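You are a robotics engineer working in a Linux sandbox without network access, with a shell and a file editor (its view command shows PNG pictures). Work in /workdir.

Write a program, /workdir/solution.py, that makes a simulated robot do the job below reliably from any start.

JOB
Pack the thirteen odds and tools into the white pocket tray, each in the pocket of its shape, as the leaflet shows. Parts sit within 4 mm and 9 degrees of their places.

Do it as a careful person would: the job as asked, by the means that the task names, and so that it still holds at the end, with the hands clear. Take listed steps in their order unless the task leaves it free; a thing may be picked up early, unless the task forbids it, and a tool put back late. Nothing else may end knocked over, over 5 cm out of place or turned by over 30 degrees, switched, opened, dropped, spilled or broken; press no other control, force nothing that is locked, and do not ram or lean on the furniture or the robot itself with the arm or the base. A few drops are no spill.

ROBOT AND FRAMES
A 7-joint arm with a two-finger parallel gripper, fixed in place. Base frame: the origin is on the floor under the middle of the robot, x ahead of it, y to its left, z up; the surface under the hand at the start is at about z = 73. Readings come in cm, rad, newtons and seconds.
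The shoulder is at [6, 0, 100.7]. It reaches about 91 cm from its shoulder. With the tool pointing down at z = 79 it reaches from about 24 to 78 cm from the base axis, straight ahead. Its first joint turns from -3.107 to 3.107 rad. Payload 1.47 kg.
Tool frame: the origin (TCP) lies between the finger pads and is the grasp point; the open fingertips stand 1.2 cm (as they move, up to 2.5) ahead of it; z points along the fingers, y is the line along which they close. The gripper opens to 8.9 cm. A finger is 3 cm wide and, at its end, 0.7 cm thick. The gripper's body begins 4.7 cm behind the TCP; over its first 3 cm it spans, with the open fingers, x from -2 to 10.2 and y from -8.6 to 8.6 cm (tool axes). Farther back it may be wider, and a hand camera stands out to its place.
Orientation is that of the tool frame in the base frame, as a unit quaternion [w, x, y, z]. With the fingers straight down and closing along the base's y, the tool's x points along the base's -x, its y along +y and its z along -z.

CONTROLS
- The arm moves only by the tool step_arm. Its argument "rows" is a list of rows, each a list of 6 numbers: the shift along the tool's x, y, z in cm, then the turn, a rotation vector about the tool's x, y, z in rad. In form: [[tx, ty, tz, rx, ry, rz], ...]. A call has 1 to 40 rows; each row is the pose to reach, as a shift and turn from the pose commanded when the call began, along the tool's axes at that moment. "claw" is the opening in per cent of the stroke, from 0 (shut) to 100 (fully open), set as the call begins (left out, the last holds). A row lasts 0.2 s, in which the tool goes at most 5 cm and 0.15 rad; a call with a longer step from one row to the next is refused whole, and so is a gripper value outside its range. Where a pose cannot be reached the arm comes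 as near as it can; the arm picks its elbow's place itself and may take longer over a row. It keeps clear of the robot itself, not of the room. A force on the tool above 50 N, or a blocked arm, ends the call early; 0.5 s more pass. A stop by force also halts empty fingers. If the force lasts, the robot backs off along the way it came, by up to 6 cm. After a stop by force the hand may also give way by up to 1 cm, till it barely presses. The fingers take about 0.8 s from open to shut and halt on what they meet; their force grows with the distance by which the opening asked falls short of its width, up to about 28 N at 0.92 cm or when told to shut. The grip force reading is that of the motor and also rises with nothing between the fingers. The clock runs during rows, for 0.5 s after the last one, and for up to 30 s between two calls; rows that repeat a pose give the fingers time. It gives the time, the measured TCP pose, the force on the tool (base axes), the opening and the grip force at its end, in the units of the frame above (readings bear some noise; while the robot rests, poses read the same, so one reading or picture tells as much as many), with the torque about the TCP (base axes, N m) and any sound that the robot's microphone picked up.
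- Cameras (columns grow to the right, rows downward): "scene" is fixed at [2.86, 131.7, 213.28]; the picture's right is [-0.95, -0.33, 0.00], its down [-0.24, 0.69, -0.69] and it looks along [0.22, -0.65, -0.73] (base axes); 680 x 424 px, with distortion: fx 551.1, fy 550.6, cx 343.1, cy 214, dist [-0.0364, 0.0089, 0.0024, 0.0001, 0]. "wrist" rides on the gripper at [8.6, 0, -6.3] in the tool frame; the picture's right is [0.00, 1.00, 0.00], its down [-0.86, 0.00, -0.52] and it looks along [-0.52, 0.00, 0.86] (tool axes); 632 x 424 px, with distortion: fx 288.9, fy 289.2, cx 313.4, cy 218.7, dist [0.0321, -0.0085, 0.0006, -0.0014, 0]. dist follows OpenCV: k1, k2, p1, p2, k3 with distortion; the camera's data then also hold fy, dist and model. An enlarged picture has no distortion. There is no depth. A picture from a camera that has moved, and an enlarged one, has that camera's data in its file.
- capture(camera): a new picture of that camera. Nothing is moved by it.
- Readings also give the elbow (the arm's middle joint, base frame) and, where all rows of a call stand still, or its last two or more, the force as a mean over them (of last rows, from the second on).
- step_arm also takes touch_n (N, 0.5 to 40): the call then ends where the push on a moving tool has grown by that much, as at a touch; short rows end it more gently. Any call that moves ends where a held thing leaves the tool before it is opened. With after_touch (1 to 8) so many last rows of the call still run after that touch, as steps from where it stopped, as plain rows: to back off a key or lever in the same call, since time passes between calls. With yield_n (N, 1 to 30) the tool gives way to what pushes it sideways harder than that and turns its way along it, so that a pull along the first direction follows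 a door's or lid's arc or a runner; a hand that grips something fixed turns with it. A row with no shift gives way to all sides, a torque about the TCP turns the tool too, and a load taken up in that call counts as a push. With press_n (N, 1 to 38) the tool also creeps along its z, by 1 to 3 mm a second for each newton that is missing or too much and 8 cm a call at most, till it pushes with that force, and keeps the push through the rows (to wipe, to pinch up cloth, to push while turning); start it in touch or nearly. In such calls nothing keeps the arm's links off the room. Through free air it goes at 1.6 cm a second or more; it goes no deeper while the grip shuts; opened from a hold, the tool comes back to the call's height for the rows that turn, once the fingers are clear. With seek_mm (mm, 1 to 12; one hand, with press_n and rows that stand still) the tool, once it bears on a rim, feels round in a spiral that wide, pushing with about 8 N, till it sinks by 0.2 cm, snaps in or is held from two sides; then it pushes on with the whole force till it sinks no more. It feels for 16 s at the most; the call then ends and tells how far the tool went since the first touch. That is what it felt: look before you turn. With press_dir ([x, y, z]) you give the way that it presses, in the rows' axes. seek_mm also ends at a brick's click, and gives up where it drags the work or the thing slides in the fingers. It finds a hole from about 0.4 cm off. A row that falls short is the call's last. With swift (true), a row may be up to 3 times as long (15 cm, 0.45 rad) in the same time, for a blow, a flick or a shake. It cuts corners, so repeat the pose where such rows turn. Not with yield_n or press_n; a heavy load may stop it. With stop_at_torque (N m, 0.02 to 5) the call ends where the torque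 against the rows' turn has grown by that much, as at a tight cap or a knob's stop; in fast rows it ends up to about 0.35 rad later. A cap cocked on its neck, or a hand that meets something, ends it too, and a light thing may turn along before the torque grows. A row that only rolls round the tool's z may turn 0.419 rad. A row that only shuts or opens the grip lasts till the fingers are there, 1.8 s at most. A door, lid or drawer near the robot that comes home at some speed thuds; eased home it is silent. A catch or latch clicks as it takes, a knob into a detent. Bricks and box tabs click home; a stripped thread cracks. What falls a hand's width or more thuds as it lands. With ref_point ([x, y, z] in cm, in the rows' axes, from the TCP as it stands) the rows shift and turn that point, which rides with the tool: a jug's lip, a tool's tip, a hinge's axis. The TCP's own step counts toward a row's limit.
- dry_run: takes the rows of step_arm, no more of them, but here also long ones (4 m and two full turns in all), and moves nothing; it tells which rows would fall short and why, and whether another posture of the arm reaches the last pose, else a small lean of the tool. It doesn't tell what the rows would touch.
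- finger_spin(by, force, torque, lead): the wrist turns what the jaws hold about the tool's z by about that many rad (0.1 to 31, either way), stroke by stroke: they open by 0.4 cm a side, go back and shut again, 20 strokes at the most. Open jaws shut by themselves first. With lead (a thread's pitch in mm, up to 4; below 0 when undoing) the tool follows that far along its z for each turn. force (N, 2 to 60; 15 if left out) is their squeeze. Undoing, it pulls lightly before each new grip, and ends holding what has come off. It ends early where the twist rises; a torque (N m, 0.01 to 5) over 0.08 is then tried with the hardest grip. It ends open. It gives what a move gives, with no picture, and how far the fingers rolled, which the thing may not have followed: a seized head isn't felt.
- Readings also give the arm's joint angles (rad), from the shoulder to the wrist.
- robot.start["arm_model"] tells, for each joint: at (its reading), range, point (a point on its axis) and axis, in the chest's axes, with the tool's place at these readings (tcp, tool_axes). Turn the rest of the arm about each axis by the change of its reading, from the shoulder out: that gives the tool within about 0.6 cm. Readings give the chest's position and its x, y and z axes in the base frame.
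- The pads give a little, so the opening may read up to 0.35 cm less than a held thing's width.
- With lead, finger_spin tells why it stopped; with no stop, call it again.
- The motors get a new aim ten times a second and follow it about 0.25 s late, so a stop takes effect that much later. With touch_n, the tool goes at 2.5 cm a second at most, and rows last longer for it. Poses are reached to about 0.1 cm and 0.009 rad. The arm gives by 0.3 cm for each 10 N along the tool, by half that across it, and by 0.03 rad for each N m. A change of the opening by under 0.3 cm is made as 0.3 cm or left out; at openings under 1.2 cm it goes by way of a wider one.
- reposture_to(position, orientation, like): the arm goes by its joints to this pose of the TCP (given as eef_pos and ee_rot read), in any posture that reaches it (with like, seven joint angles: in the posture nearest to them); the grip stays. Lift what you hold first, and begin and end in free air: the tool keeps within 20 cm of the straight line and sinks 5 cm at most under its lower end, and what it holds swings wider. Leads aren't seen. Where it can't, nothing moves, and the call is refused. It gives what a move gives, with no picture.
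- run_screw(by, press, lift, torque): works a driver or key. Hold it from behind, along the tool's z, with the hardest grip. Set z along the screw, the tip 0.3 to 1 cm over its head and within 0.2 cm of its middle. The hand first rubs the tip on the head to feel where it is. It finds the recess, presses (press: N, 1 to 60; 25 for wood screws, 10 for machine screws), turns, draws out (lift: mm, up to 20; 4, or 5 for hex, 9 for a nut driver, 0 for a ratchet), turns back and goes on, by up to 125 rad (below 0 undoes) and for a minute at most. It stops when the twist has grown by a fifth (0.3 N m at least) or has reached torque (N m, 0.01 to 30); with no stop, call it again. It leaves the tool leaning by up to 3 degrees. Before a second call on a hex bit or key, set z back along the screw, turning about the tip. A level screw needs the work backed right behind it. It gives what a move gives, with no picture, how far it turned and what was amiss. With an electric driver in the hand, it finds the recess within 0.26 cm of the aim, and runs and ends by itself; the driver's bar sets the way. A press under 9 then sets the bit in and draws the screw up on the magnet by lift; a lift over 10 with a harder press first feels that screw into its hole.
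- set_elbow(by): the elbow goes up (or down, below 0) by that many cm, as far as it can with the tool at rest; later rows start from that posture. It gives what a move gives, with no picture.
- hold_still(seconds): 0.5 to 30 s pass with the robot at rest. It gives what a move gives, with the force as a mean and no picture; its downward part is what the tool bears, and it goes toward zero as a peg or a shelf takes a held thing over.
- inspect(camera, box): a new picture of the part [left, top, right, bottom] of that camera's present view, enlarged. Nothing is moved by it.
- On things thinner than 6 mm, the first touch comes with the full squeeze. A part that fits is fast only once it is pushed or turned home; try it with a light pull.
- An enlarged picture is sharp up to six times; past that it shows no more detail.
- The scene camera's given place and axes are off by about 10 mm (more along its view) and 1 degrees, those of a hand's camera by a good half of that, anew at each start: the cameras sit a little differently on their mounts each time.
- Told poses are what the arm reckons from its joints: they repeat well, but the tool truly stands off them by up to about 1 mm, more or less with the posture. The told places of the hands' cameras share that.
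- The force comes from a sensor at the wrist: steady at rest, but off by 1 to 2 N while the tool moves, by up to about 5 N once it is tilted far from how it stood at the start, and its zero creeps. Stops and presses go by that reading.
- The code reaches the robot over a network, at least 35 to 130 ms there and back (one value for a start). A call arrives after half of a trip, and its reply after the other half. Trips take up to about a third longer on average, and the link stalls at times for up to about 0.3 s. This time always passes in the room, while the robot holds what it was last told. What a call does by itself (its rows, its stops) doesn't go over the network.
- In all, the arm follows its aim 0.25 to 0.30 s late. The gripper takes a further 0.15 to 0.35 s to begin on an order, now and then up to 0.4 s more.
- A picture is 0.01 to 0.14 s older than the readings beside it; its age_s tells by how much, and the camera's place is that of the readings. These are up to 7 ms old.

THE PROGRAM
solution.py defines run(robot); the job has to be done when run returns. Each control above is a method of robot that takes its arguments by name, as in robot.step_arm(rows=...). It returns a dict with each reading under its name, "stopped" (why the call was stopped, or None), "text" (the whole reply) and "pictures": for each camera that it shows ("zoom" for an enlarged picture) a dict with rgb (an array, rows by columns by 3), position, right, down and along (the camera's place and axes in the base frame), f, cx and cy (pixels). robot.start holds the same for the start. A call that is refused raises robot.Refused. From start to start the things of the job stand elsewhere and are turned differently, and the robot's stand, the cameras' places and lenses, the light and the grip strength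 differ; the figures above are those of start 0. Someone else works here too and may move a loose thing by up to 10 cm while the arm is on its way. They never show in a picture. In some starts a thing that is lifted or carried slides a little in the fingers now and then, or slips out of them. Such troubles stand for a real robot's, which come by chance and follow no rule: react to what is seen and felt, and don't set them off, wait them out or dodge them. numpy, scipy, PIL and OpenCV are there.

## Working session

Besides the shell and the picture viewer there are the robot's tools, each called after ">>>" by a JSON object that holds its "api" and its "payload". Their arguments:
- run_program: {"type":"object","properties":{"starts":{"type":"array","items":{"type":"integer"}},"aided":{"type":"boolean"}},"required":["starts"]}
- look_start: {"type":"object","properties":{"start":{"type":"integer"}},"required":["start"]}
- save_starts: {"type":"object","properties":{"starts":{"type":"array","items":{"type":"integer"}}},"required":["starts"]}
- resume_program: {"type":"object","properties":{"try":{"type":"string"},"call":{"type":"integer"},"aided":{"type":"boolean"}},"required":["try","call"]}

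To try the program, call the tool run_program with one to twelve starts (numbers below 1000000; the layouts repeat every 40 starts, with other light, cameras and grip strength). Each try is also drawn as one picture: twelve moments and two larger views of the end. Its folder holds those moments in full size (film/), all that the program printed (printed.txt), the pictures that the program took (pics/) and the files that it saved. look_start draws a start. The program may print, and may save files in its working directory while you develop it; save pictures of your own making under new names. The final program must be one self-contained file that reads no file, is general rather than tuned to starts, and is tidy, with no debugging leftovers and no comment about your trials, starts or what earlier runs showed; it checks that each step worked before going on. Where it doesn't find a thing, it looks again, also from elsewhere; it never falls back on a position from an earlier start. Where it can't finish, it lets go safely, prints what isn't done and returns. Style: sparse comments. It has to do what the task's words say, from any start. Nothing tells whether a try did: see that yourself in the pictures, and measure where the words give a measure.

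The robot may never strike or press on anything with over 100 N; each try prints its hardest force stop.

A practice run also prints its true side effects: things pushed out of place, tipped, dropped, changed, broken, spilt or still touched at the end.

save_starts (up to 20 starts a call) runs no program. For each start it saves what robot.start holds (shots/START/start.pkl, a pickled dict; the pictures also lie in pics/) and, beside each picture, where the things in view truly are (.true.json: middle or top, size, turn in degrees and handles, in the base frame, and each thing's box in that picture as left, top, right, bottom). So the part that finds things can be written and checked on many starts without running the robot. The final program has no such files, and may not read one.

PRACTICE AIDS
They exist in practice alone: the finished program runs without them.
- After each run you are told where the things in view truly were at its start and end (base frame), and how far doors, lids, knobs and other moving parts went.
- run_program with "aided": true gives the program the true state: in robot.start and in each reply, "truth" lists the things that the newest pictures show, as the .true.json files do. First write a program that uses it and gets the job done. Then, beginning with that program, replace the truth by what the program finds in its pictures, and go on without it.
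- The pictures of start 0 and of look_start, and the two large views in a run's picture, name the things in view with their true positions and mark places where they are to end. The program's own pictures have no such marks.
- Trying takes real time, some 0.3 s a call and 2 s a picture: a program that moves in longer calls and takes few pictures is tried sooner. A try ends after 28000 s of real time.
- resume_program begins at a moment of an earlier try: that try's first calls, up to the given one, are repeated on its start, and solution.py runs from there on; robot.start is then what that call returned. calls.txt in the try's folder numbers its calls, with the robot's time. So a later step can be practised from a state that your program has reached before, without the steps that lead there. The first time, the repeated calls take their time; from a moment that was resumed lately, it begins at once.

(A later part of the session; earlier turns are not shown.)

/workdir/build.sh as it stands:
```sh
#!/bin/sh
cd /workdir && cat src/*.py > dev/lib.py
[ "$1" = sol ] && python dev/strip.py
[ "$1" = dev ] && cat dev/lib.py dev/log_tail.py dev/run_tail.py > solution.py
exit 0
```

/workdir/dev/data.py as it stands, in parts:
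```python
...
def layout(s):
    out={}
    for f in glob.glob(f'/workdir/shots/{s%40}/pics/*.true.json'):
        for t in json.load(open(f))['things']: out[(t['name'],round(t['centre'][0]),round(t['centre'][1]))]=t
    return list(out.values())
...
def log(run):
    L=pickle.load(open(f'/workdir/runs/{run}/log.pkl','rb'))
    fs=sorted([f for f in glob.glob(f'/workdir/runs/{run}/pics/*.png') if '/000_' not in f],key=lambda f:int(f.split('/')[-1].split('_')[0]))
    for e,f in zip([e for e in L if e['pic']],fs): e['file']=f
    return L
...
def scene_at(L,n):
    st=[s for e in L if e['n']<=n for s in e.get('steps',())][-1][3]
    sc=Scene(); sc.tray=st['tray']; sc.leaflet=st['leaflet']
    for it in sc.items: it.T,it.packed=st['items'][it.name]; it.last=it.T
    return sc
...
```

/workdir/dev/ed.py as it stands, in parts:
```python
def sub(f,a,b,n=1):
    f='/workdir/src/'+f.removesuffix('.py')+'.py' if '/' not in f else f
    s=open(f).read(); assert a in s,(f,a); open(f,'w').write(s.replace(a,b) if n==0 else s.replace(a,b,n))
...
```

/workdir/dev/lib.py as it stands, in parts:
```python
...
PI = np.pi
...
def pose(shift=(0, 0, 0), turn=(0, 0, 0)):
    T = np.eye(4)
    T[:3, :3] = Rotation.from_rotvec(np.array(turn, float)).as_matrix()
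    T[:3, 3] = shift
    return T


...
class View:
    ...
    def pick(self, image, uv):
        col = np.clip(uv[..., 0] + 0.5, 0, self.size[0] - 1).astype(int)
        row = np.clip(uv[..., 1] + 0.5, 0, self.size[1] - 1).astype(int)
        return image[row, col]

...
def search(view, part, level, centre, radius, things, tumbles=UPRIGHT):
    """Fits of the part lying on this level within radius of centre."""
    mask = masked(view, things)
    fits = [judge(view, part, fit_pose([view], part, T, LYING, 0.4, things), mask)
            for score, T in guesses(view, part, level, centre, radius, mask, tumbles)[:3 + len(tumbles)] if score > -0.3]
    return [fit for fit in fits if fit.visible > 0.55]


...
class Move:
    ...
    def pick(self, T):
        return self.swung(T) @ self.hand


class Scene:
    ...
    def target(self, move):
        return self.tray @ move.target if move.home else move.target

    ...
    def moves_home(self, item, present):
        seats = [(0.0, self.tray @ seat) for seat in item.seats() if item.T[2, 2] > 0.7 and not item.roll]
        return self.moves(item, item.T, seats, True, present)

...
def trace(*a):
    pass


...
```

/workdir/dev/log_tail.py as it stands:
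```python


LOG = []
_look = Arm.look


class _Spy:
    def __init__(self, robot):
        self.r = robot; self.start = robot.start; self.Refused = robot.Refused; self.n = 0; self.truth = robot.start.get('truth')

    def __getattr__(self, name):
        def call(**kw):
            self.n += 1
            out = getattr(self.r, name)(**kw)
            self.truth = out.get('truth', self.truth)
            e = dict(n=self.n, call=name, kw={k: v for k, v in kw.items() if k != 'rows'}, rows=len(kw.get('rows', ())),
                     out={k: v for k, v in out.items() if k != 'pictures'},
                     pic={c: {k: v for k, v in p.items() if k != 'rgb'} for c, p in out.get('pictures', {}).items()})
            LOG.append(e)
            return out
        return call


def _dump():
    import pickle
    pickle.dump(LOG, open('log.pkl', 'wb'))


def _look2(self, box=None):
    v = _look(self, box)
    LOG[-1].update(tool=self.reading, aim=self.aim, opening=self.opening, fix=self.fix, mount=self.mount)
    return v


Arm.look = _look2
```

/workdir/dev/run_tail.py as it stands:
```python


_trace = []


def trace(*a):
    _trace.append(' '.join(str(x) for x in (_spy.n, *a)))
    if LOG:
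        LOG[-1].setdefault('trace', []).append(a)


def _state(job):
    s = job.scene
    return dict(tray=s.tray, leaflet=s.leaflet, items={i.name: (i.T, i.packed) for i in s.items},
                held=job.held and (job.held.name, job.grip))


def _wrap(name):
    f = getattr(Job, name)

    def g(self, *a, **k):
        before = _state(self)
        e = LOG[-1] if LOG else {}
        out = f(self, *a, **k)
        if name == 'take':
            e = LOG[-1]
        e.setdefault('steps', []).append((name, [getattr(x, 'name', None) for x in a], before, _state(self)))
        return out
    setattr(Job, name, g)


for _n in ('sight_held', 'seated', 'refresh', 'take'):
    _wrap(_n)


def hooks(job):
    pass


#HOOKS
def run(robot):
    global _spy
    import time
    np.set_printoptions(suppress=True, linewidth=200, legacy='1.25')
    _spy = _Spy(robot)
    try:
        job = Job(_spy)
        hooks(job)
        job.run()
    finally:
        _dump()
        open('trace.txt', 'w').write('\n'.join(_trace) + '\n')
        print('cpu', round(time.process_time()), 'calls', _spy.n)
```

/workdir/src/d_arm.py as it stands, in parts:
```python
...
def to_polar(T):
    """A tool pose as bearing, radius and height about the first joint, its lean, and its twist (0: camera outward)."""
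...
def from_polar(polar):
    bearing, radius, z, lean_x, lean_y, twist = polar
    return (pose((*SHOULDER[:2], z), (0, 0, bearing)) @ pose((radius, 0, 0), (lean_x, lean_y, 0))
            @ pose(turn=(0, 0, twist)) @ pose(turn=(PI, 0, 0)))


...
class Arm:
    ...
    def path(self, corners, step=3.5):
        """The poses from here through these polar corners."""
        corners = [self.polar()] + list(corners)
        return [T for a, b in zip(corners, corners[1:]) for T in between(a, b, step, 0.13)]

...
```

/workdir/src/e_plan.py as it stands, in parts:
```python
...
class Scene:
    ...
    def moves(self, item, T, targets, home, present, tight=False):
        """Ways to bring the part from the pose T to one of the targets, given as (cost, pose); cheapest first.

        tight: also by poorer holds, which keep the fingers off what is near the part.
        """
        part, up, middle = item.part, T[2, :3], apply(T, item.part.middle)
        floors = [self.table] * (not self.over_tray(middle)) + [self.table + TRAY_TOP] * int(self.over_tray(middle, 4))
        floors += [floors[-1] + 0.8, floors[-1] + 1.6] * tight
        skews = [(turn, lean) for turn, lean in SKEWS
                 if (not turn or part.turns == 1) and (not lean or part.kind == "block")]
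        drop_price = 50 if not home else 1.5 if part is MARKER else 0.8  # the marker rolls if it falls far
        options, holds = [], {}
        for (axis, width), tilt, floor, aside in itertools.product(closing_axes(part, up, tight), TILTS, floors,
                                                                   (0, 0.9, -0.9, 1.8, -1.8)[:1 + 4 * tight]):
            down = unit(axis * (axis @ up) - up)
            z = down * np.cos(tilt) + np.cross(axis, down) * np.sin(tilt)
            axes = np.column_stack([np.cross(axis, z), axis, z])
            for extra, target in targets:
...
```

```bash
cd /workdir && cat > /tmp/t.py <<'EOF'
import sys; sys.path.insert(0,'/workdir/dev')
from data import *
real=Scene.sight_cost
def tilt(T): return round(float(np.arctan2(-T[2,0],-T[2,2])),2)
L=log('042_start117')
sc=scene_at(L,360)
it=[i for i in sc.items if i.name=='battery'][0]
print(it.T.round(2),[i.packed for i in sc.items], sc.tray.round(2))
present=from_polar([to_polar(sc.tray)[0],50,90,0,0,0])
it.marks_read=True
T0=it.T
for flip in (0,PI):
  it.T=T0@pose(turn=(0,0,flip))
  for f in (lambda *a:0, real):
    Scene.sight_cost=f
    print(flip,[(round(m.cost,1),tilt(sc.tray@m.target@m.hand),round(to_polar(m.pick(it.T))[5],1),round(to_polar(sc.tray@m.target@m.hand)[5],1)) for m in itertools.islice(sc.moves_home(it,present),8)])
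print([t['name'] for t in layout(37)])
print([(t['name'],t['centre']) for t in layout(20)])
EOF
python /tmp/t.py; grep -n "battery" runs/042_start117/trace.txt | head -20; grep -n "beyond" runs/042_start117/trace.txt | head
```

```text
[[-0.18 -0.98  0.   41.58]
 [ 0.98 -0.18 -0.01 70.39]
 [ 0.01  0.    1.   72.85]
 [ 0.    0.    0.    1.  ]] [np.True_, np.True_, np.True_, np.True_, np.True_, np.True_, np.True_, np.True_, np.True_, False, False, False, False] [[ 0.67  0.74  0.   41.  ]
 [-0.74  0.67 -0.   41.14]
 [-0.    0.    1.   72.97]
 [ 0.    0.    0.    1.  ]]
0 [(np.float64(9.4), 0.79, np.float64(2.2), np.float64(1.4)), (np.float64(12.2), -0.77, np.float64(0.7), np.float64(-0.2)), (np.float64(15.8), 0.79, np.float64(2.1), np.float64(1.4))]
0 [(np.float64(12.2), -0.77, np.float64(0.7), np.float64(-0.2))]
3.141592653589793 [(np.float64(5.7), -0.78, np.float64(-0.9), np.float64(1.4)), (np.float64(6.1), -1.03, np.float64(-0.9), np.float64(1.4)), (np.float64(7.5), 0.79, np.float64(2.2), np.float64(-1.8)), (np.float64(12.2), -0.78, np.float64(-1.0), np.float64(1.4)), (np.float64(14.1), 0.79, np.float64(2.1), np.float64(-1.8))]
3.141592653589793 [(np.float64(5.7), -0.78, np.float64(-0.9), np.float64(1.4)), (np.float64(6.1), -1.03, np.float64(-0.9), np.float64(1.4)), (np.float64(7.5), 0.79, np.float64(2.2), np.float64(-1.8)), (np.float64(12.2), -0.78, np.float64(-1.0), np.float64(1.4)), (np.float64(14.1), 0.79, np.float64(2.1), np.float64(-1.8))]
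['white pocket tray', 'green screwdriver', 'short red brush', 'blue marker', 'porcelain fuse holder', 'orange timer', 'round black buzzer', 'white phone charger', 'yellow transformer', 'dark red scent bottle', 'teal block battery', 'tall blue capacitor', 'tall blue capacitor', 'round silver motor']
[('white pocket tray', [50.6, 35.0, 74.1]), ('green screwdriver', [25.1, 59.0, 74.2]), ('short red brush', [54.5, 7.9, 73.9]), ('blue marker', [38.1, 70.5, 74.0]), ('porcelain fuse holder', [70.7, 6.7, 74.2]), ('orange timer', [64.9, -1.9, 74.5]), ('round black buzzer', [73.0, 21.9, 74.0]), ('white phone charger', [25.8, 42.0, 74.4]), ('yellow transformer', [62.0, 15.2, 74.8]), ('dark red scent bottle', [52.0, 54.1, 76.4]), ('teal block battery', [31.5, 53.7, 75.4]), ('tall blue capacitor', [28.8, 34.7, 75.1]), ('tall blue capacitor', [36.0, 23.2, 75.1]), ('round silver motor', [17.5, 48.2, 75.6])]
5:26 found battery 0.85 [41.6 70.3 75.4] [-0. -0.  1.]
186:356 move battery True 5.8 (0, 0) [ 1.11 78.44 77.51 -0.63 -0.47 -0.94] [ 0.92 62.05 78.21  0.77 -0.15  1.38]
187:359 sight battery (0.39, 0.48, 1.0, array([-0.06,  0.08, -0.02]))
188:361 move battery True 9.6 (0, 0) [ 1.11 78.4  77.5  -0.63 -0.47  2.2 ] [ 0.94 62.29 78.21 -0.77  0.16  1.36]
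189:364 sight battery (0.73, 0.79, 1.0, array([0.08, 0.04, 0.08]))
190:366 sight battery (0.77, 0.84, 1.0, array([-0.05,  0.01,  0.08]))
194:370 inward battery [-8.3 -3.4  0. ]
201:385 seated battery 0.61 [-0.01 -0.02  0.04]
279:532 seated battery 0.67 [ 0.03 -0.04  0.03]
```

```bash
cd /workdir && ./build.sh dev && sed -n '481,496p' runs/046_start317/calls.txt | tr '\n' ';'; cat dev/judge.py | head -50
```

```text
481 712.8 s capture;482 712.9 s dry_run;483 715.1 s step_arm;484 715.2 s dry_run;485 718.2 s step_arm;486 718.3 s capture;487 720.0 s step_arm;488 720.1 s dry_run;489 724.2 s step_arm;490 724.3 s capture;491 726.0 s step_arm;492 727.4 s step_arm;493 730.5 s step_arm;494 732.4 s step_arm;495 734.6 s step_arm;496 735.5 s set_elbow;"""verdict per run from the last truth seen + trace summary (aided runs)"""
import sys,os; sys.path.insert(0,'/workdir/dev')
from data import *
def verdict(things):
    tray=tpose([t for t in things if 'tray' in t['name']][0]);bad=[];worst=0
    for name,P,x,y,turn in STEPS:
        seat=tray@pose((x,y,TRAY_TOP-P.depth),(0,0,turn));mid=apply(seat,P.middle)
        ts=[t for t in things if NAMES.get(t['name']) is P]
        if not ts: bad.append(name+' unseen');continue
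        t=min(ts,key=lambda t:np.linalg.norm(t['centre']-mid));d=np.linalg.norm(t['centre']-mid)
        n=P.repeats or P.turns;a=abs(np.degrees(wrap(np.radians(t['yaw'])-heading(seat[:3,0]),2*PI/n))) if n else 0
        worst=max(worst,d)
        if d>.35 or a>8 or t['tilt']>5: bad.append(f'{name} {d:.1f}cm {a:.0f}deg tilt {t["tilt"]}')
    return bad or f'ALL IN ({worst:.2f})'
for pat in sys.argv[1:]:
  for r in sorted(map(os.path.basename,glob.glob(f'/workdir/runs/{pat}*' if '_' not in pat else f'/workdir/runs/{pat}')),key=lambda r:(r[:3],int(r.split('start')[1].split('_')[0]))):
    tr=open(f'/workdir/runs/{r}/trace.txt').read().split('\n')
    order=[]
    for l in tr:
        w=l.split()
        if len(w)>2 and w[1]=='move':
            nm=' '.join(w[2:4]) if w[2] in('fuse','first','second') else w[2]
            if not order or order[-1]!=nm: order.append(nm)
    cnt=lambda k:sum(k in l for l in tr)
    L=pickle.load(open(f'/workdir/runs/{r}/log.pkl','rb'));th=[t for e in [e for e in L if e['call']=='capture'][-2:] for t in e['out'].get('truth') or ()]
    print(r,verdict(th) if any('tray' in t['name'] for t in th) else '-','order ok' if order==[s[0] for s in STEPS] else order,{k.strip():cnt(k) for k in('slipped',' slid ','lowered','askew','no room',' dry ','tray lost','reposture','down False',' short ') if cnt(k)},open(f'/workdir/runs/{r}/printed.txt').read().strip()[-200:].replace('\n',' | '))
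```

>>> {"api": "run_program", "payload": {"starts": [317,117,157,119], "aided": true}}

```text
start 317: the program ran to its end; ended at 571 s after 439 calls; force stops 0; side effects: none; picture: runs/047_start317/film.png
truly, at the start (base frame, cm): white pocket tray middle [40.9, 41.1, 74.1], turned -48.0 degrees; green screwdriver middle [25.0, 73.3, 74.2], turned 59.0 degrees; short red brush middle [67.5, 28.5, 73.9], turned -128.0 degrees; blue marker middle [29.6, 65.2, 74.0], turned 71.0 degrees; porcelain fuse holder middle [53.9, 5.4, 74.2], turned -31.0 degrees; orange timer middle [42.7, 11.8, 74.5], turned -145.0 degrees; round black buzzer middle [57.4, 23.5, 74.0], turned -51.0 degrees; white phone charger middle [-0.4, 53.8, 74.4], turned -180.0 degrees; yellow transformer middle [63.3, 6.2, 74.8], turned -168.0 degrees; dark red scent bottle middle [12.0, 41.4, 76.4], turned -157.0 degrees; teal block battery middle [41.5, 70.3, 75.4], turned 100.0 degrees; tall blue capacitor middle [19.1, 41.4, 75.1], turned -40.0 degrees; tall blue capacitor middle [73.6, 21.4, 75.1], turned -143.0 degrees; round silver motor middle [30.5, 24.7, 75.6], turned 76.0 degrees
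truly, at the end (base frame, cm): white pocket tray middle [40.9, 41.1, 74.1], turned -48.0 degrees; green screwdriver middle [30.8, 40.1, 75.1], turned -48.0 degrees; short red brush middle [42.7, 33.3, 75.3], turned -48.0 degrees; blue marker middle [32.9, 44.0, 75.3], turned -47.0 degrees; porcelain fuse holder middle [41.3, 28.5, 75.2], turned -48.0 degrees; orange timer middle [34.6, 50.0, 75.6], turned -138.0 degrees; round black buzzer middle [39.6, 44.6, 75.2], turned -53.0 degrees; white phone charger middle [44.6, 39.0, 75.4], turned -48.0 degrees; yellow transformer middle [49.4, 33.7, 75.7], turned 132.0 degrees; dark red scent bottle middle [39.1, 54.3, 77.0], turned 132.0 degrees; teal block battery middle [43.0, 50.0, 76.0], turned 42.0 degrees; tall blue capacitor middle [46.4, 46.0, 75.7], turned -48.0 degrees; tall blue capacitor middle [50.1, 42.3, 75.7], turned -46.0 degrees; round silver motor middle [54.0, 37.8, 76.2], turned 73.0 degrees; leaflet middle [67.8, 58.5, 86.3], turned -43.0 degrees
cpu 44 calls 439

start 117: the program ran to its end; ended at 637 s after 483 calls; force stops 0; side effects: none; picture: runs/047_start117/film.png
truly, at the start (base frame, cm): white pocket tray middle [40.9, 41.1, 74.1], turned -48.0 degrees; green screwdriver middle [25.0, 73.3, 74.2], turned 59.0 degrees; short red brush middle [67.5, 28.5, 73.9], turned -128.0 degrees; blue marker middle [29.6, 65.2, 74.0], turned 71.0 degrees; porcelain fuse holder middle [53.9, 5.4, 74.2], turned -31.0 degrees; orange timer middle [42.7, 11.8, 74.5], turned -145.0 degrees; round black buzzer middle [57.4, 23.5, 74.0], turned -51.0 degrees; white phone charger middle [-0.4, 53.8, 74.4], turned -180.0 degrees; yellow transformer middle [63.3, 6.2, 74.8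], turned -168.0 degrees; dark red scent bottle middle [12.0, 41.4, 76.4], turned -157.0 degrees; teal block battery middle [41.5, 70.3, 75.4], turned 100.0 degrees; tall blue capacitor middle [19.1, 41.4, 75.1], turned -40.0 degrees; tall blue capacitor middle [73.6, 21.4, 75.1], turned -143.0 degrees; round silver motor middle [30.5, 24.7, 75.6], turned 76.0 degrees
truly, at the end (base frame, cm): white pocket tray middle [41.0, 41.1, 74.1], turned -48.0 degrees; green screwdriver middle [30.9, 40.1, 75.1], turned -47.0 degrees; short red brush middle [42.7, 33.3, 75.3], turned -47.0 degrees; blue marker middle [33.0, 44.0, 75.3], turned -48.0 degrees; porcelain fuse holder middle [41.3, 28.6, 75.2], turned -48.0 degrees; orange timer middle [34.6, 49.9, 75.6], turned -138.0 degrees; round black buzzer middle [39.6, 44.6, 75.2], turned -53.0 degrees; white phone charger middle [44.6, 39.0, 75.4], turned -48.0 degrees; yellow transformer middle [49.5, 33.6, 75.7], turned 132.0 degrees; dark red scent bottle middle [39.1, 54.3, 77.0], turned 133.0 degrees; teal block battery middle [42.9, 49.9, 76.0], turned 42.0 degrees; tall blue capacitor middle [46.5, 46.0, 75.7], turned -48.0 degrees; tall blue capacitor middle [50.0, 42.3, 75.7], turned -47.0 degrees; round silver motor middle [54.0, 37.9, 76.2], turned 73.0 degrees; leaflet middle [67.8, 58.5, 86.3], turned -43.0 degrees
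cpu 45 calls 483

start 157: the program ran to its end; ended at 549 s after 415 calls; force stops 0; side effects: none; picture: runs/047_start157/film.png
truly, at the start (base frame, cm): white pocket tray middle [40.9, 41.1, 74.1], turned -48.0 degrees; green screwdriver middle [25.0, 73.3, 74.2], turned 59.0 degrees; short red brush middle [67.5, 28.5, 73.9], turned -128.0 degrees; blue marker middle [29.6, 65.2, 74.0], turned 71.0 degrees; porcelain fuse holder middle [53.9, 5.4, 74.2], turned -31.0 degrees; orange timer middle [42.7, 11.8, 74.5], turned -145.0 degrees; round black buzzer middle [57.4, 23.5, 74.0], turned -51.0 degrees; white phone charger middle [-0.4, 53.8, 74.4], turned -180.0 degrees; yellow transformer middle [63.3, 6.2, 74.8], turned -168.0 degrees; dark red scent bottle middle [12.0, 41.4, 76.4], turned -157.0 degrees; teal block battery middle [41.5, 70.3, 75.4], turned 100.0 degrees; tall blue capacitor middle [19.1, 41.4, 75.1], turned -40.0 degrees; tall blue capacitor middle [73.6, 21.4, 75.1], turned -143.0 degrees; round silver motor middle [30.5, 24.7, 75.6], turned 76.0 degrees
truly, at the end (base frame, cm): white pocket tray middle [40.9, 41.1, 74.1], turned -48.0 degrees; green screwdriver middle [30.9, 40.1, 75.1], turned -48.0 degrees; short red brush middle [42.6, 33.3, 75.3], turned -48.0 degrees; blue marker middle [32.9, 44.0, 75.3], turned -48.0 degrees; porcelain fuse holder middle [41.3, 28.5, 75.2], turned -48.0 degrees; orange timer middle [34.6, 49.9, 75.6], turned -138.0 degrees; round black buzzer middle [39.6, 44.6, 75.2], turned -54.0 degrees; white phone charger middle [44.6, 39.0, 75.4], turned -48.0 degrees; yellow transformer middle [49.4, 33.8, 75.7], turned 133.0 degrees; dark red scent bottle middle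 [39.1, 54.3, 77.0], turned 133.0 degrees; teal block battery middle [43.0, 50.0, 76.0], turned 43.0 degrees; tall blue capacitor middle [46.5, 46.2, 75.7], turned -49.0 degrees; tall blue capacitor middle [49.9, 42.2, 75.7], turned -46.0 degrees; round silver motor middle [54.0, 37.7, 76.2], turned 73.0 degrees; leaflet middle [67.8, 58.5, 86.3], turned -43.0 degrees
cpu 42 calls 415

start 119: the program ran to its end; ended at 565 s after 433 calls; force stops 0; side effects: none; picture: runs/047_start119/film.png
truly, at the start (base frame, cm): white pocket tray middle [54.1, 38.5, 74.1], turned -45.0 degrees; green screwdriver middle [32.2, 64.5, 74.2], turned 44.0 degrees; short red brush middle [53.7, 13.9, 73.9], turned 126.0 degrees; blue marker middle [20.7, 49.9, 74.0], turned -63.0 degrees; porcelain fuse holder middle [69.6, 12.2, 74.2], turned 156.0 degrees; orange timer middle [64.8, 2.5, 74.5], turned -151.0 degrees; round black buzzer middle [66.3, 20.9, 74.0], turned 166.0 degrees; white phone charger middle [39.8, 57.6, 74.4], turned 61.0 degrees; yellow transformer middle [81.4, 28.4, 74.8], turned -85.0 degrees; dark red scent bottle middle [65.6, 52.5, 76.4], turned 174.0 degrees; teal block battery middle [61.7, 57.4, 75.4], turned 11.0 degrees; tall blue capacitor middle [35.9, 30.5, 75.1], turned -101.0 degrees; tall blue capacitor middle [45.6, 25.6, 75.1], turned -18.0 degrees; round silver motor middle [35.0, 48.9, 75.6], turned -25.0 degrees
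truly, at the end (base frame, cm): white pocket tray middle [54.1, 38.5, 74.1], turned -45.0 degrees; green screwdriver middle [44.0, 37.1, 75.1], turned -45.0 degrees; short red brush middle [56.3, 30.8, 75.3], turned -45.0 degrees; blue marker middle [46.0, 41.0, 75.3], turned -45.0 degrees; porcelain fuse holder middle [55.0, 26.0, 75.2], turned 135.0 degrees; orange timer middle [47.4, 47.0, 75.6], turned -165.0 degrees; round black buzzer middle [52.6, 41.9, 75.2], turned 165.0 degrees; white phone charger middle [57.8, 36.7, 75.4], turned -45.0 degrees; yellow transformer middle [62.9, 31.5, 75.7], turned -45.0 degrees; dark red scent bottle middle [51.6, 51.6, 77.0], turned 135.0 degrees; teal block battery middle [55.7, 47.4, 76.0], turned 45.0 degrees; tall blue capacitor middle [59.3, 43.9, 75.7], turned -46.0 degrees; tall blue capacitor middle [63.1, 40.2, 75.7], turned -45.0 degrees; round silver motor middle [67.2, 35.9, 76.2], turned -25.0 degrees; leaflet middle [72.1, 69.3, 86.3], turned -50.0 degrees
cpu 42 calls 433
```

```bash
cd /workdir && python dev/judge.py 047; for s in 317 117 157 119; do echo == $s; awk '/move battery/{p=1} /move first/{p=0} p' runs/047_start$s/trace.txt | cut -c1-190; done
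```

```text
047_start117 ALL IN (0.17) order ok {'slid': 1, 'lowered': 22} cpu 45 calls 483
047_start119 ALL IN (0.18) order ok {'slid': 1, 'lowered': 16, 'askew': 1, 'reposture': 2} cpu 42 calls 433
047_start157 ALL IN (0.25) order ok {'lowered': 18, 'reposture': 1, 'short': 2} cpu 42 calls 415
047_start317 ALL IN (0.25) order ok {'slipped': 1, 'slid': 2, 'lowered': 19, 'reposture': 1} cpu 44 calls 439
== 317
288 move battery True 5.9 (0, 0) [ 1.11 78.52 77.64 -0.63 -0.46 -0.94] [ 0.92 62.03 78.24  0.77 -0.14  1.38]
291 sight battery (0.43, 0.54, 1.0, array([-0.02, -0.01,  0.02]))
292 marks battery 100.1 [41.6 70.3]
293 move battery True 12.3 (0, 0.22) [ 1.1  78.01 77.78  0.33 -0.73  0.74] [ 0.94 61.53 78.25 -0.15 -0.76 -0.2 ]
296 sight battery (0.74, 0.81, 0.85, array([0.08, 0.  , 0.  ]))
298 sight battery (0.71, 0.76, 1.0, array([ 0.  , -0.02,  0.02]))
300 down True [0.03 0.01 0.01]
301 gripped 1.73 1.7
302 in hand 0.71 124 [ 0.05 -0.18 -0.14] [-0.041 -0.007 -0.008]
302 inward battery [-8.3 -3.4  0. ]
307 held 0.82
307 line up 0.04 0.96
309 held 0.8
309 line up 0.04 0.87
311 lowered 1.52 True to seat -0.1 [-0.01 -0.09]
313 held 0.55
313   slid 0.82 [-0.01  0.01 -0.28] [-0.     0.012  0.001]
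313 line up 0.13 0.87
315 lowered 1.45 True to seat -0.1 [ 0.01 -0.05]
317 held 0.84
317 line up 0.03 0.88
319 lowered 1.51 True to seat -0.1 [-0.06  0.06]
321 held 0.84
321 line up 0.01 0.87
323 lowered 0.13 False to seat -0.1 [-0.01 -0.05]
329 seated battery 0.68 [ 0.11  0.02 -0.01]
332 repostured [ 0.79 -0.27  0.02  2.    0.    1.41 -0.  ] 
== 117
285 move battery True 5.8 (0, 0) [ 1.11 78.44 77.52 -0.63 -0.47 -0.94] [ 0.92 62.03 78.2   0.77 -0.15  1.38]
288 sight battery (0.55, 0.64, 1.0, array([-0.05,  0.07, -0.02]))
289 marks battery 99.8 [41.5 70.3]
290 move battery True 12.3 (0, 0.22) [ 1.1  78.04 77.59  0.33 -0.74  0.73] [ 0.94 61.55 78.22 -0.15 -0.76 -0.2 ]
293 sight battery (0.77, 0.82, 0.81, array([ 0.18, -0.  ,  0.03]))
295 sight battery (0.73, 0.78, 0.98, array([0.02, 0.  , 0.03]))
297 down True [ 0.01  0.06 -0.04]
298 gripped 1.71 1.7
299 in hand 0.71 147 [ 0.14 -0.19 -0.41] [-0.035 -0.007 -0.009]
299 inward battery [-9.  0.  0.]
304 held 0.68
304 line up 0.04 0.94
306 held 0.68
306 line up 0.02 0.93
308 lowered 1.12 True to seat -0.1 [-0.    0.01]
310 held 0.68
310 line up 0.04 0.93
312 lowered 1.14 True to seat -0.1 [-0.03  0.01]
314 held 0.68
314 line up 0.03 0.94
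316 lowered 1.24 True to seat -0.1 [ 0.02 -0.05]
318 held 0.68
318 line up 0.06 0.94
320 lowered 1.04 True to seat -0.1 [-0.    0.02]
322 held 0.68
322 line up 0.09 0.94
324 lowered 1.12 True to seat -0.1 [-0.09  0.  ]
326 held 0.68
326 line up 0.06 0.93
328 lowered 1.1 True to seat -0.1 [-0.03 -0.02]
332 held 0.71
332 line up 0.01 None
334 held 0.71
334 line up 0.01 None
336 lowered 0.05 False to seat -0.1 [0.01 0.  ]
340 move battery True 6.3 (0, 0) [ 1.1  78.62 77.61 -0.42 -0.34  2.23] [ 0.93 62.18 78.22 -0.31  0.06  1.38]
343 sight battery (0.75, 0.85, 1.0, array([-0.  ,  0.28, -0.09]))
344 move battery False 6.9 (0, 0) [ 1.1  79.21 76.12 -0.61 -0.48 -0.91] [ 1.3  58.74 76.1  -0.78  0.03 -1.61]
347 sight battery (0.53, 0.58, 1.0, array([-0.04, -0.04, -0.02]))
349 sight battery (0.41, 0.48, 1.0, array([ 0.01,  0.05, -0.02]))
351 down True [-0.02  0.02 -0.  ]
352 gripped 2.61 2.6
353 in hand 0.66 160 [-0.   -0.01  0.  ] [ 0.001 -0.003  0.003]
353 inward battery [-9.  0.  0.]
358 held 0.64
358   slid 0.79 [ 0.09  0.01 -0.6 ] [-0.001  0.005  0.001]
358 line up 0.1 0.93
360 held 0.77
360 line up 0.1 0.93
362 lowered 0.05 False to seat -0.1 [ 0.06 -0.  ]
366 move battery True 1.9 (0, 0) [ 1.29 58.73 77.21 -0.   -0.01 -1.6 ] [ 0.93 62.17 77.86  0.   -0.   -1.77]
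369 sight battery (0.71, 0.8, 1.0, array([ 0.02, -0.  ,  0.02]))
371 sight battery (0.73, 0.84, 1.0, array([ 0.01, -0.  ,  0.03]))
373 down True [ 0.03 -0.02  0.01]
374 gripped 2.61 2.6
375 in hand 0.8 155 [-0.   -0.03 -0.02] [-0.002 -0.001 -0.   ]
378 held 0.8
378 line up 0.03 0.88
380 held 0.8
380 line up 0.03 0.87
382 lowered 0.08 False to seat -0.05 [-0.07  0.03]
388 seated battery 0.77 [-0.05 -0.02 -0.02]
== 157
275 move battery True 6.9 (0, 0) [ 1.12 78.19 77.34 -0.84 -0.6  -0.95] [ 0.92 61.82 77.95  1.01 -0.18  1.39]
278 sight battery (0.6, 0.67, 1.0, array([-0.01, -0.08, -0.04]))
279 marks battery 99.8 [41.4 70.3]
280 move battery True 7.4 (0, 0) [ 1.1  78.52 77.68  0.3  -0.4   0.64] [ 0.94 61.8  78.32 -0.1  -0.49 -0.2 ]
283 sight battery (0.51, 0.64, 1.0, array([ 0.1 ,  0.02, -0.03]))
285 sight battery (0.62, 0.72, 1.0, array([-0.04, -0.03,  0.05]))
287 down True [-0.01 -0.02 -0.01]
288 gripped 1.68 1.7
289 in hand 0.63 137 [-0.01  0.01  0.08] [-0.001 -0.001 -0.001]
289 inward battery [-0. -9.  0.]
294 held 0.73
294 line up 0.04 0.86
296 held 0.74
296 line up 0.07 0.83
298 lowered 0.1 False to seat -0.05 [0.07 0.08]
304 seated battery 0.72 [0.04 0.08 0.04]
== 119
309 move battery True 4.9 (0, 0) [ 0.8  79.57 77.53 -0.45 -0.64 -0.6 ] [ 0.76 68.08 78.21  0.02 -0.79  0.02]
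312 sight battery (0.77, 0.81, 1.0, array([-0.07, -0.01,  0.01]))
313 marks battery 11.8 [61.7 57.4]
314 move battery True 4.8 (0, 0) [ 0.8  79.5  77.56 -0.44 -0.64 -0.6 ] [ 0.76 68.08 78.21  0.02 -0.79  0.02]
316 sight battery (0.77, 0.8, 1.0, array([ 0.02, -0.03, -0.01]))
318 sight battery (0.62, 0.65, 1.0, array([-0.02,  0.03,  0.01]))
320 down True [ 0.   -0.01  0.  ]
321 gripped 1.72 1.7
322 in hand 0.76 126 [-0.02  0.02  0.03] [-0.001  0.    -0.001]
322 inward battery [-8.3  3.4  0. ]
327 held 0.75
327 line up 0.11 0.91
329 held 0.8
329 line up 0.05 0.93
331 lowered 0.03 False to seat -0.03 [0.03 0.03]
337 seated battery 0.7 [ 0.06 -0.04  0.  ]
340 repostured [ 0.65 -0.26 -0.    2.    0.    1.42  0.  ] 
```

```bash
cd /workdir && cat > dev/t_cost.py <<'EOF'
import glob,re,collections
import sys; sys.path.insert(0,'dev')
from data import *
R=[]
for f in sorted(glob.glob('runs/03[2-9]*/trace.txt')+glob.glob('runs/04*/trace.txt')):
    L=open(f).read().splitlines()
    for i,l in enumerate(L):
        m=re.search(r'move (.*) True ([\d.]+) \((.*)\) \[(.*)\] \[(.*)\]',l)
        if m:
            T=from_polar(np.array(m[5].split(),float)); tilt=round(float(np.arctan2(-T[2,0],-T[2,2])),1)
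            nxt=[]
            for k in L[i+1:]:
                if ' move ' in k: break
                nxt.append(k)
            if any('gripped' in k for k in nxt):
                seated=[k for k in nxt if 'seated '+m[1] in k]
                R.append((float(m[2]),m[3],tilt,f[5:-10],m[1],sum('lowered' in k for k in nxt),any('slipped' in k for k in nxt),bool(seated)))
for lo,hi in ((0,3),(3,5),(5,7),(7,9),(9,12),(12,40)):
    r=[x for x in R if lo<=x[0]<hi and not x[6]]
    print(lo,hi,len(r),'lowerings',np.mean([x[5] for x in r]).round(2),'delivered',np.mean([x[7] for x in r]).round(2))
for x in sorted(R):
    if x[0]>=8 or x[1]!='0, 0': print(x)
EOF
python dev/t_cost.py
```

```text
0 3 402 lowerings 1.19 delivered 1.0
3 5 225 lowerings 1.1 delivered 1.0
5 7 52 lowerings 1.04 delivered 1.0
7 9 22 lowerings 1.0 delivered 1.0
9 12 8 lowerings 1.0 delivered 1.0
12 40 6 lowerings 2.33 delivered 0.67
(6.4, '-0.35, 0', -0.0, '038_start130', 'brush', 1, False, True)
(7.8, '0.35, 0', -0.0, '033_start121', 'screwdriver', 1, False, True)
(7.8, '0.35, 0', -0.0, '043_start121', 'screwdriver', 0, True, False)
(8.0, '-0.35, 0', -0.0, '038_start132', 'marker', 1, False, True)
(8.0, '0, 0', -0.3, '033_start117', 'screwdriver', 1, False, True)
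(8.0, '0, 0', -0.3, '047_start117', 'screwdriver', 1, False, True)
(8.0, '0, 0', -0.3, '047_start317', 'screwdriver', 1, False, True)
(8.1, '0, 0', -0.2, '044_start301', 'screwdriver', 1, False, True)
(8.9, '0.35, 0', -0.5, '039_start143', 'brush', 1, False, True)
(9.0, '0, 0', -0.5, '042_start117', 'screwdriver', 1, False, True)
(9.0, '0.35, 0', -0.5, '033_start103', 'brush', 1, False, True)
(9.0, '0.35, 0', -0.5, '041_start103', 'brush', 1, False, True)
(9.0, '0.35, 0', -0.5, '044_start303', 'brush', 1, False, True)
(9.3, '0.35, 0', -0.3, '038_start132', 'brush', 1, False, True)
(9.5, '0, 0', 0.8, '033_start117', 'battery', 1, False, True)
(9.6, '0, 0', 0.8, '042_start117', 'battery', 1, False, True)
(10.2, '0, 0', -0.8, '038_start141', 'screwdriver', 1, False, True)
(12.3, '0, 0.22', -0.8, '047_start117', 'battery', 7, False, False)
(12.3, '0, 0.22', -0.8, '047_start317', 'battery', 4, False, True)
(13.2, '-0.7, 0', -0.8, '032_start72', 'brush', 1, False, True)
(13.2, '-0.7, 0', -0.8, '040_start72', 'brush', 0, False, False)
(13.2, '-0.7, 0', -0.8, '041_start72', 'brush', 0, True, False)
(13.2, '-0.7, 0', -0.8, '042_start72', 'brush', 1, False, True)
(13.5, '-0.7, 0', -1.0, '040_start72', 'brush', 1, False, True)
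```

```bash
cd /workdir && python - <<'EOF'
import sys; sys.path.insert(0,'dev')
from ed import *
sub('e_plan','''(not lean or part.kind == "block")]''','''(not lean or part.kind == "block" and not home)]''')
EOF
./build.sh dev && grep -n "not lean or" src/e_plan.py; grep -n "short" runs/047_start157/trace.txt; grep -n -B8 -A12 "slipped" runs/047_start317/trace.txt | cut -c1-170 | head -50
```

```text
315:                 if (not turn or part.turns == 1) and (not lean or part.kind == "block" and not home)]
1:7 short  [-4.02 12.12 -1.02] [-0.07 -0.06  0.31]
2:9 short  [-5.33 -1.88 -4.38] [ 0.03 -0.23 -0.04]
71-134 marks timer 5.0 [42.8 11.8]
72-135 move timer True 2.6 (0, 0) [ 0.31 38.6  76.64  0.    0.    0.3 ] [ 1.05 57.55 77.69  0.    0.   -0.31]
73-137 sight timer (0.79, 0.87, 1.0, array([0.03, 0.02, 0.04]))
74-139 sight timer (0.77, 0.86, 1.0, array([-0.02, -0.03, -0.06]))
75-141 down True [-0.   -0.01 -0.01]
76-142 gripped 5.18 5.2
77-143 in hand 0.9 246 [ 0.01 -0.02 -0.  ] [ 0.    -0.001 -0.   ]
78-143 inward timer [6.4 6.4 0. ]
79:145 slipped timer
80-151 found timer 0.54 [49.2 18.3 74.6] [-0. -0.  1.]
81-152 move timer True 2.6 (0, 0) [ 0.4  46.92 76.61  0.    0.    0.12] [ 1.05 57.54 77.69 -0.   -0.   -0.57]
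82-155 sight timer (0.8, 0.85, 1.0, array([ 0.01, -0.03,  0.02]))
83-156 marks timer 5.0 [49.2 18.3]
84-157 move timer True 2.6 (0, 0) [ 0.4  46.9  76.63  0.    0.    0.21] [ 1.05 57.53 77.69  0.    0.   -0.31]
85-159 sight timer (0.79, 0.85, 1.0, array([0.01, 0.01, 0.03]))
86-161 sight timer (0.79, 0.85, 1.0, array([-0.01, -0.04, -0.02]))
87-163 down True [ 0.11 -0.01 -0.03]
88-164 gripped 5.18 5.2
89-165 in hand 0.89 248 [ 0.03 -0.01 -0.02] [-0.003 -0.001 -0.   ]
90-168 held 0.85
91-168 line up 0.21 0.88
```

>>> {"api": "run_program", "payload": {"starts": [317,117,197,141], "aided": true}}

```text
start 317: the program ran to its end; ended at 534 s after 415 calls; force stops 0; side effects: none; picture: runs/048_start317/film.png
truly, at the start (base frame, cm): white pocket tray middle [40.9, 41.1, 74.1], turned -48.0 degrees; green screwdriver middle [25.0, 73.3, 74.2], turned 59.0 degrees; short red brush middle [67.5, 28.5, 73.9], turned -128.0 degrees; blue marker middle [29.6, 65.2, 74.0], turned 71.0 degrees; porcelain fuse holder middle [53.9, 5.4, 74.2], turned -31.0 degrees; orange timer middle [42.7, 11.8, 74.5], turned -145.0 degrees; round black buzzer middle [57.4, 23.5, 74.0], turned -51.0 degrees; white phone charger middle [-0.4, 53.8, 74.4], turned -180.0 degrees; yellow transformer middle [63.3, 6.2, 74.8], turned -168.0 degrees; dark red scent bottle middle [12.0, 41.4, 76.4], turned -157.0 degrees; teal block battery middle [41.5, 70.3, 75.4], turned 100.0 degrees; tall blue capacitor middle [19.1, 41.4, 75.1], turned -40.0 degrees; tall blue capacitor middle [73.6, 21.4, 75.1], turned -143.0 degrees; round silver motor middle [30.5, 24.7, 75.6], turned 76.0 degrees
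truly, at the end (base frame, cm): white pocket tray middle [40.9, 41.1, 74.1], turned -48.0 degrees; green screwdriver middle [30.9, 39.9, 75.1], turned -48.0 degrees; short red brush middle [42.8, 33.2, 75.3], turned -48.0 degrees; blue marker middle [32.9, 44.0, 75.3], turned -47.0 degrees; porcelain fuse holder middle [41.3, 28.6, 75.2], turned -48.0 degrees; orange timer middle [34.6, 49.9, 75.6], turned -138.0 degrees; round black buzzer middle [39.6, 44.6, 75.2], turned -54.0 degrees; white phone charger middle [44.6, 39.0, 75.4], turned -48.0 degrees; yellow transformer middle [49.4, 33.7, 75.7], turned 132.0 degrees; dark red scent bottle middle [39.0, 54.3, 77.0], turned 132.0 degrees; teal block battery middle [43.0, 49.9, 76.0], turned 42.0 degrees; tall blue capacitor middle [46.5, 46.0, 75.7], turned -48.0 degrees; tall blue capacitor middle [50.0, 42.3, 75.7], turned -47.0 degrees; round silver motor middle [54.0, 37.8, 76.2], turned 74.0 degrees; leaflet middle [67.8, 58.5, 86.3], turned -43.0 degrees
cpu 39 calls 415

start 117: the program ran to its end; ended at 539 s after 416 calls; force stops 0; side effects: none; picture: runs/048_start117/film.png
truly, at the start (base frame, cm): white pocket tray middle [40.9, 41.1, 74.1], turned -48.0 degrees; green screwdriver middle [25.0, 73.3, 74.2], turned 59.0 degrees; short red brush middle [67.5, 28.5, 73.9], turned -128.0 degrees; blue marker middle [29.6, 65.2, 74.0], turned 71.0 degrees; porcelain fuse holder middle [53.9, 5.4, 74.2], turned -31.0 degrees; orange timer middle [42.7, 11.8, 74.5], turned -145.0 degrees; round black buzzer middle [57.4, 23.5, 74.0], turned -51.0 degrees; white phone charger middle [-0.4, 53.8, 74.4], turned -180.0 degrees; yellow transformer middle [63.3, 6.2, 74.8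], turned -168.0 degrees; dark red scent bottle middle [12.0, 41.4, 76.4], turned -157.0 degrees; teal block battery middle [41.5, 70.3, 75.4], turned 100.0 degrees; tall blue capacitor middle [19.1, 41.4, 75.1], turned -40.0 degrees; tall blue capacitor middle [73.6, 21.4, 75.1], turned -143.0 degrees; round silver motor middle [30.5, 24.7, 75.6], turned 76.0 degrees
truly, at the end (base frame, cm): white pocket tray middle [40.9, 41.1, 74.1], turned -48.0 degrees; green screwdriver middle [30.9, 40.1, 75.1], turned -46.0 degrees; short red brush middle [42.7, 33.2, 75.3], turned -48.0 degrees; blue marker middle [33.0, 43.9, 75.3], turned -47.0 degrees; porcelain fuse holder middle [41.3, 28.6, 75.2], turned -48.0 degrees; orange timer middle [34.6, 49.9, 75.6], turned -138.0 degrees; round black buzzer middle [39.5, 44.6, 75.2], turned -50.0 degrees; white phone charger middle [44.6, 39.0, 75.4], turned -48.0 degrees; yellow transformer middle [49.4, 33.7, 75.7], turned 132.0 degrees; dark red scent bottle middle [39.1, 54.1, 77.0], turned 133.0 degrees; teal block battery middle [42.9, 49.9, 76.0], turned 42.0 degrees; tall blue capacitor middle [46.5, 46.0, 75.7], turned -49.0 degrees; tall blue capacitor middle [50.0, 42.3, 75.7], turned -46.0 degrees; round silver motor middle [54.0, 37.9, 76.2], turned 73.0 degrees; leaflet middle [67.8, 58.5, 86.3], turned -43.0 degrees
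cpu 38 calls 416

start 197: the program ran to its end; ended at 516 s after 393 calls; force stops 0; side effects: none; picture: runs/048_start197/film.png
truly, at the start (base frame, cm): white pocket tray middle [40.9, 41.1, 74.1], turned -48.0 degrees; green screwdriver middle [25.0, 73.3, 74.2], turned 59.0 degrees; short red brush middle [67.5, 28.5, 73.9], turned -128.0 degrees; blue marker middle [29.6, 65.2, 74.0], turned 71.0 degrees; porcelain fuse holder middle [53.9, 5.4, 74.2], turned -31.0 degrees; orange timer middle [42.7, 11.8, 74.5], turned -145.0 degrees; round black buzzer middle [57.4, 23.5, 74.0], turned -51.0 degrees; white phone charger middle [-0.4, 53.8, 74.4], turned -180.0 degrees; yellow transformer middle [63.3, 6.2, 74.8], turned -168.0 degrees; dark red scent bottle middle [12.0, 41.4, 76.4], turned -157.0 degrees; teal block battery middle [41.5, 70.3, 75.4], turned 100.0 degrees; tall blue capacitor middle [19.1, 41.4, 75.1], turned -40.0 degrees; tall blue capacitor middle [73.6, 21.4, 75.1], turned -143.0 degrees; round silver motor middle [30.5, 24.7, 75.6], turned 76.0 degrees; leaflet middle [67.8, 58.5, 86.3], turned -43.0 degrees
truly, at the end (base frame, cm): white pocket tray middle [40.9, 41.1, 74.1], turned -48.0 degrees; green screwdriver middle [30.8, 40.0, 75.1], turned -47.0 degrees; short red brush middle [42.7, 33.3, 75.3], turned -48.0 degrees; blue marker middle [33.0, 43.9, 75.3], turned -48.0 degrees; porcelain fuse holder middle [41.3, 28.6, 75.2], turned -47.0 degrees; orange timer middle [34.6, 49.8, 75.6], turned -138.0 degrees; round black buzzer middle [39.5, 44.6, 75.2], turned -53.0 degrees; white phone charger middle [44.4, 39.0, 75.4], turned -48.0 degrees; yellow transformer middle [49.3, 33.6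, 75.7], turned -47.0 degrees; dark red scent bottle middle [39.1, 54.2, 77.0], turned 133.0 degrees; teal block battery middle [43.0, 49.9, 76.0], turned 42.0 degrees; tall blue capacitor middle [46.5, 46.2, 75.7], turned -48.0 degrees; tall blue capacitor middle [50.0, 42.3, 75.7], turned -47.0 degrees; round silver motor middle [53.9, 37.9, 76.2], turned 73.0 degrees; leaflet middle [67.8, 58.5, 86.3], turned -43.0 degrees
cpu 37 calls 393

start 141: the program ran to its end; ended at 511 s after 395 calls; force stops 0; side effects: none; picture: runs/048_start141/film.png
truly, at the start (base frame, cm): white pocket tray middle [39.9, 38.4, 74.1], turned -41.0 degrees; green screwdriver middle [20.3, 68.9, 74.2], turned -143.0 degrees; short red brush middle [61.4, 16.2, 73.9], turned -24.0 degrees; blue marker middle [36.3, 64.9, 74.0], turned -50.0 degrees; porcelain fuse holder middle [30.3, 23.3, 74.2], turned -66.0 degrees; orange timer middle [65.2, 30.5, 74.5], turned -26.0 degrees; round black buzzer middle [53.2, 49.0, 74.0], turned -177.0 degrees; white phone charger middle [3.2, 52.7, 74.4], turned -126.0 degrees; yellow transformer middle [51.1, 16.2, 74.8], turned -71.0 degrees; dark red scent bottle middle [36.1, 74.8, 76.4], turned 49.0 degrees; teal block battery middle [12.9, 60.0, 75.4], turned 62.0 degrees; tall blue capacitor middle [21.5, 33.0, 75.1], turned -34.0 degrees; tall blue capacitor middle [59.1, 41.6, 75.1], turned 167.0 degrees; round silver motor middle [16.0, 39.9, 75.6], turned 110.0 degrees; stub aerial middle [-0.4, 66.1, 76.5], turned -45.0 degrees
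truly, at the end (base frame, cm): white pocket tray middle [39.9, 38.4, 74.1], turned -41.0 degrees; green screwdriver middle [29.9, 36.2, 75.1], turned -41.0 degrees; short red brush middle [42.6, 30.9, 75.3], turned -41.0 degrees; blue marker middle [31.8, 40.4, 75.3], turned -41.0 degrees; porcelain fuse holder middle [41.7, 26.0, 75.2], turned -41.0 degrees; orange timer middle [32.6, 46.4, 75.6], turned -41.0 degrees; round black buzzer middle [38.2, 41.6, 75.2], turned 157.0 degrees; white phone charger middle [43.8, 36.7, 75.4], turned -41.0 degrees; yellow transformer middle [49.2, 32.0, 75.7], turned -40.0 degrees; dark red scent bottle middle [36.5, 51.2, 77.0], turned -41.0 degrees; teal block battery middle [41.0, 47.4, 76.0], turned 49.0 degrees; tall blue capacitor middle [48.7, 40.6, 75.7], turned -42.0 degrees; tall blue capacitor middle [44.9, 43.9, 75.7], turned 139.0 degrees; round silver motor middle [53.3, 36.6, 76.2], turned 115.0 degrees; leaflet middle [62.5, 63.7, 86.3], turned -51.0 degrees
cpu 36 calls 395
```

```bash
cd /workdir && python dev/judge.py 048; for s in 317 117 197; do echo == $s; awk '/move battery/{p=1} /move first/{p=0} p' runs/048_start$s/trace.txt | grep -E "move|lowered|seated|slip" | cut -c1-170; done; grep -h " short " runs/04*/trace.txt | awk '$1<27' | head -20; python - <<'EOF'
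import sys; sys.path.insert(0,'dev')
from data import *
L=log('047_start157')
for e in L[:14]:
    o=e['out']; print(e['n'],e['call'],o.get('eef_pos'),o.get('joint angles'),o.get('elbow'),(o.get('text') or '')[:0],o.get('stopped'))
print(L[6]['out']['text'][:600])
EOF
```

```text
048_start117 ALL IN (0.20) order ok {'slid': 1, 'lowered': 14} cpu 38 calls 416
048_start141 ['marker 0.2cm 0deg tilt 9'] order ok {'lowered': 16} cpu 36 calls 395
048_start197 ALL IN (0.18) order ok {'slid': 1, 'lowered': 13, 'reposture': 1} cpu 37 calls 393
048_start317 ALL IN (0.20) order ok {'slid': 3, 'lowered': 15} cpu 39 calls 415
== 317
272 move battery True 5.8 (0, 0) [ 1.11 78.5  77.61 -0.62 -0.47 -0.92] [ 0.92 62.02 78.22  0.77 -0.14  1.39]
277 move battery False 4.6 (0, 0) [ 1.11 78.45 76.12 -0.63 -0.46 -0.94] [ 1.3  58.74 76.12 -0.77  0.03 -1.61]
294 lowered -0.0 False to seat -0.1 [-0.05 -0.01]
298 move battery True 1.9 (0, 0) [ 1.3  58.69 77.17 -0.   -0.   -1.6 ] [ 0.93 62.09 77.87  0.   -0.   -1.77]
314 lowered 0.07 False to seat -0.1 [0.03 0.07]
320 seated battery 0.75 [ 0.09 -0.04  0.  ]
== 117
274 move battery True 5.9 (0, 0) [ 1.11 78.46 77.57 -0.63 -0.47 -0.94] [ 0.92 62.03 78.21  0.77 -0.14  1.38]
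279 move battery False 4.6 (0, 0) [ 1.11 78.4  76.13 -0.63 -0.46 -0.94] [ 1.3  58.74 76.17 -0.78  0.03 -1.61]
296 lowered -0.03 False to seat -0.1 [-0.02  0.04]
300 move battery True 1.9 (0, 0) [ 1.3  58.75 77.14 -0.   -0.   -1.6 ] [ 0.93 62.16 77.87 -0.    0.   -1.77]
316 lowered 0.1 False to seat -0.1 [-0.01  0.06]
322 seated battery 0.78 [ 0.02  0.   -0.01]
== 197
266 move battery True 5.8 (0, 0) [ 1.11 78.42 77.56 -0.62 -0.47 -0.94] [ 0.92 62.04 78.24  0.77 -0.14  1.39]
271 move battery True 8.8 (0, 0) [ 1.1  78.31 77.56  0.45 -0.64  0.62] [ 0.94 61.56 78.26 -0.15 -0.76 -0.2 ]
289 lowered 0.07 False to seat -0.1 [0.05 0.06]
295 seated battery 0.73 [ 0.1  -0.01  0.01]
7 short  [-4.02 12.12 -1.02] [-0.07 -0.06  0.31]
9 short  [-5.33 -1.88 -4.38] [ 0.03 -0.23 -0.04]
1 step_arm [46.25, 2.17, 104.08] [1.513, 1.061, -2.103, 2.014, 0.874, 1.763, 2.428] [11.88, 24.02, 117.29]  None
2 step_arm [32.59, 31.23, 105.0] [2.07, 1.831, -2.473, 2.438, 1.595, 2.1, -0.967] [-5.2, 27.4, 97.19]  None
3 set_elbow [32.6, 31.23, 105.0] [2.07, 1.829, -2.473, 2.438, 1.595, 2.1, -0.967] [-5.2, 27.4, 97.19]  None
4 capture None None None  None
5 step_arm [19.37, 35.66, 105.11] [2.066, 1.803, -2.621, 2.1, 1.375, 2.534, -1.154] [-5.8, 27.2, 98.4]  None
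6 capture None None None  None
7 step_arm [10.67, 39.51, 105.06] [2.019, 1.932, -2.841, 2.101, 1.632, 2.786, -1.1] [-5.3, 27.01, 94.99]  None
8 capture None None None  None
9 step_arm [14.06, 47.51, 105.04] [1.991, 2.053, -2.765, 2.217, 2.154, 2.562, -0.693] [-3.7, 26.6, 91.49]  None
10 capture None None None  None
11 step_arm [43.02, 43.36, 105.11] [2.042, 1.744, -2.169, 2.201, 2.002, 1.66, -0.805] [-3.4, 28.09, 98.6]  None
12 capture None None None  None
13 step_arm [57.41, 19.68, 105.16] [1.597, 1.614, -2.159, 2.175, 1.82, 1.644, -0.843] [9.61, 29.52, 102.32]  None
14 capture None None None  None
clock: 14.4
eef_pos: [10.67, 39.51, 105.06]
ee_rot: [-0.061, 0.746, 0.66, 0.068]
force: [0.2, -0.2, -0.2]
wrist_torque: [0.06, 0.03, 0.01]
opening: 8.87
grip_force: 0.0
joint angles: [2.019, 1.932, -2.841, 2.101, 1.632, 2.786, -1.1]
elbow: [-5.3, 27.01, 94.99]
out of reach, approached as far as the arm can: row 4 (row 4: the arm would meet the robot's body; short by 3.1 cm and 0.07 rad)
joints allow a turn about the tool's z of: [0.0, -1.571]
chest position: [0.0, -0.01, 100.7]
chest axes: [[1.0, 0.0, 0.0], [0.0, 1.0, 0.0], [0.0, 0.0, 1.0]]
```

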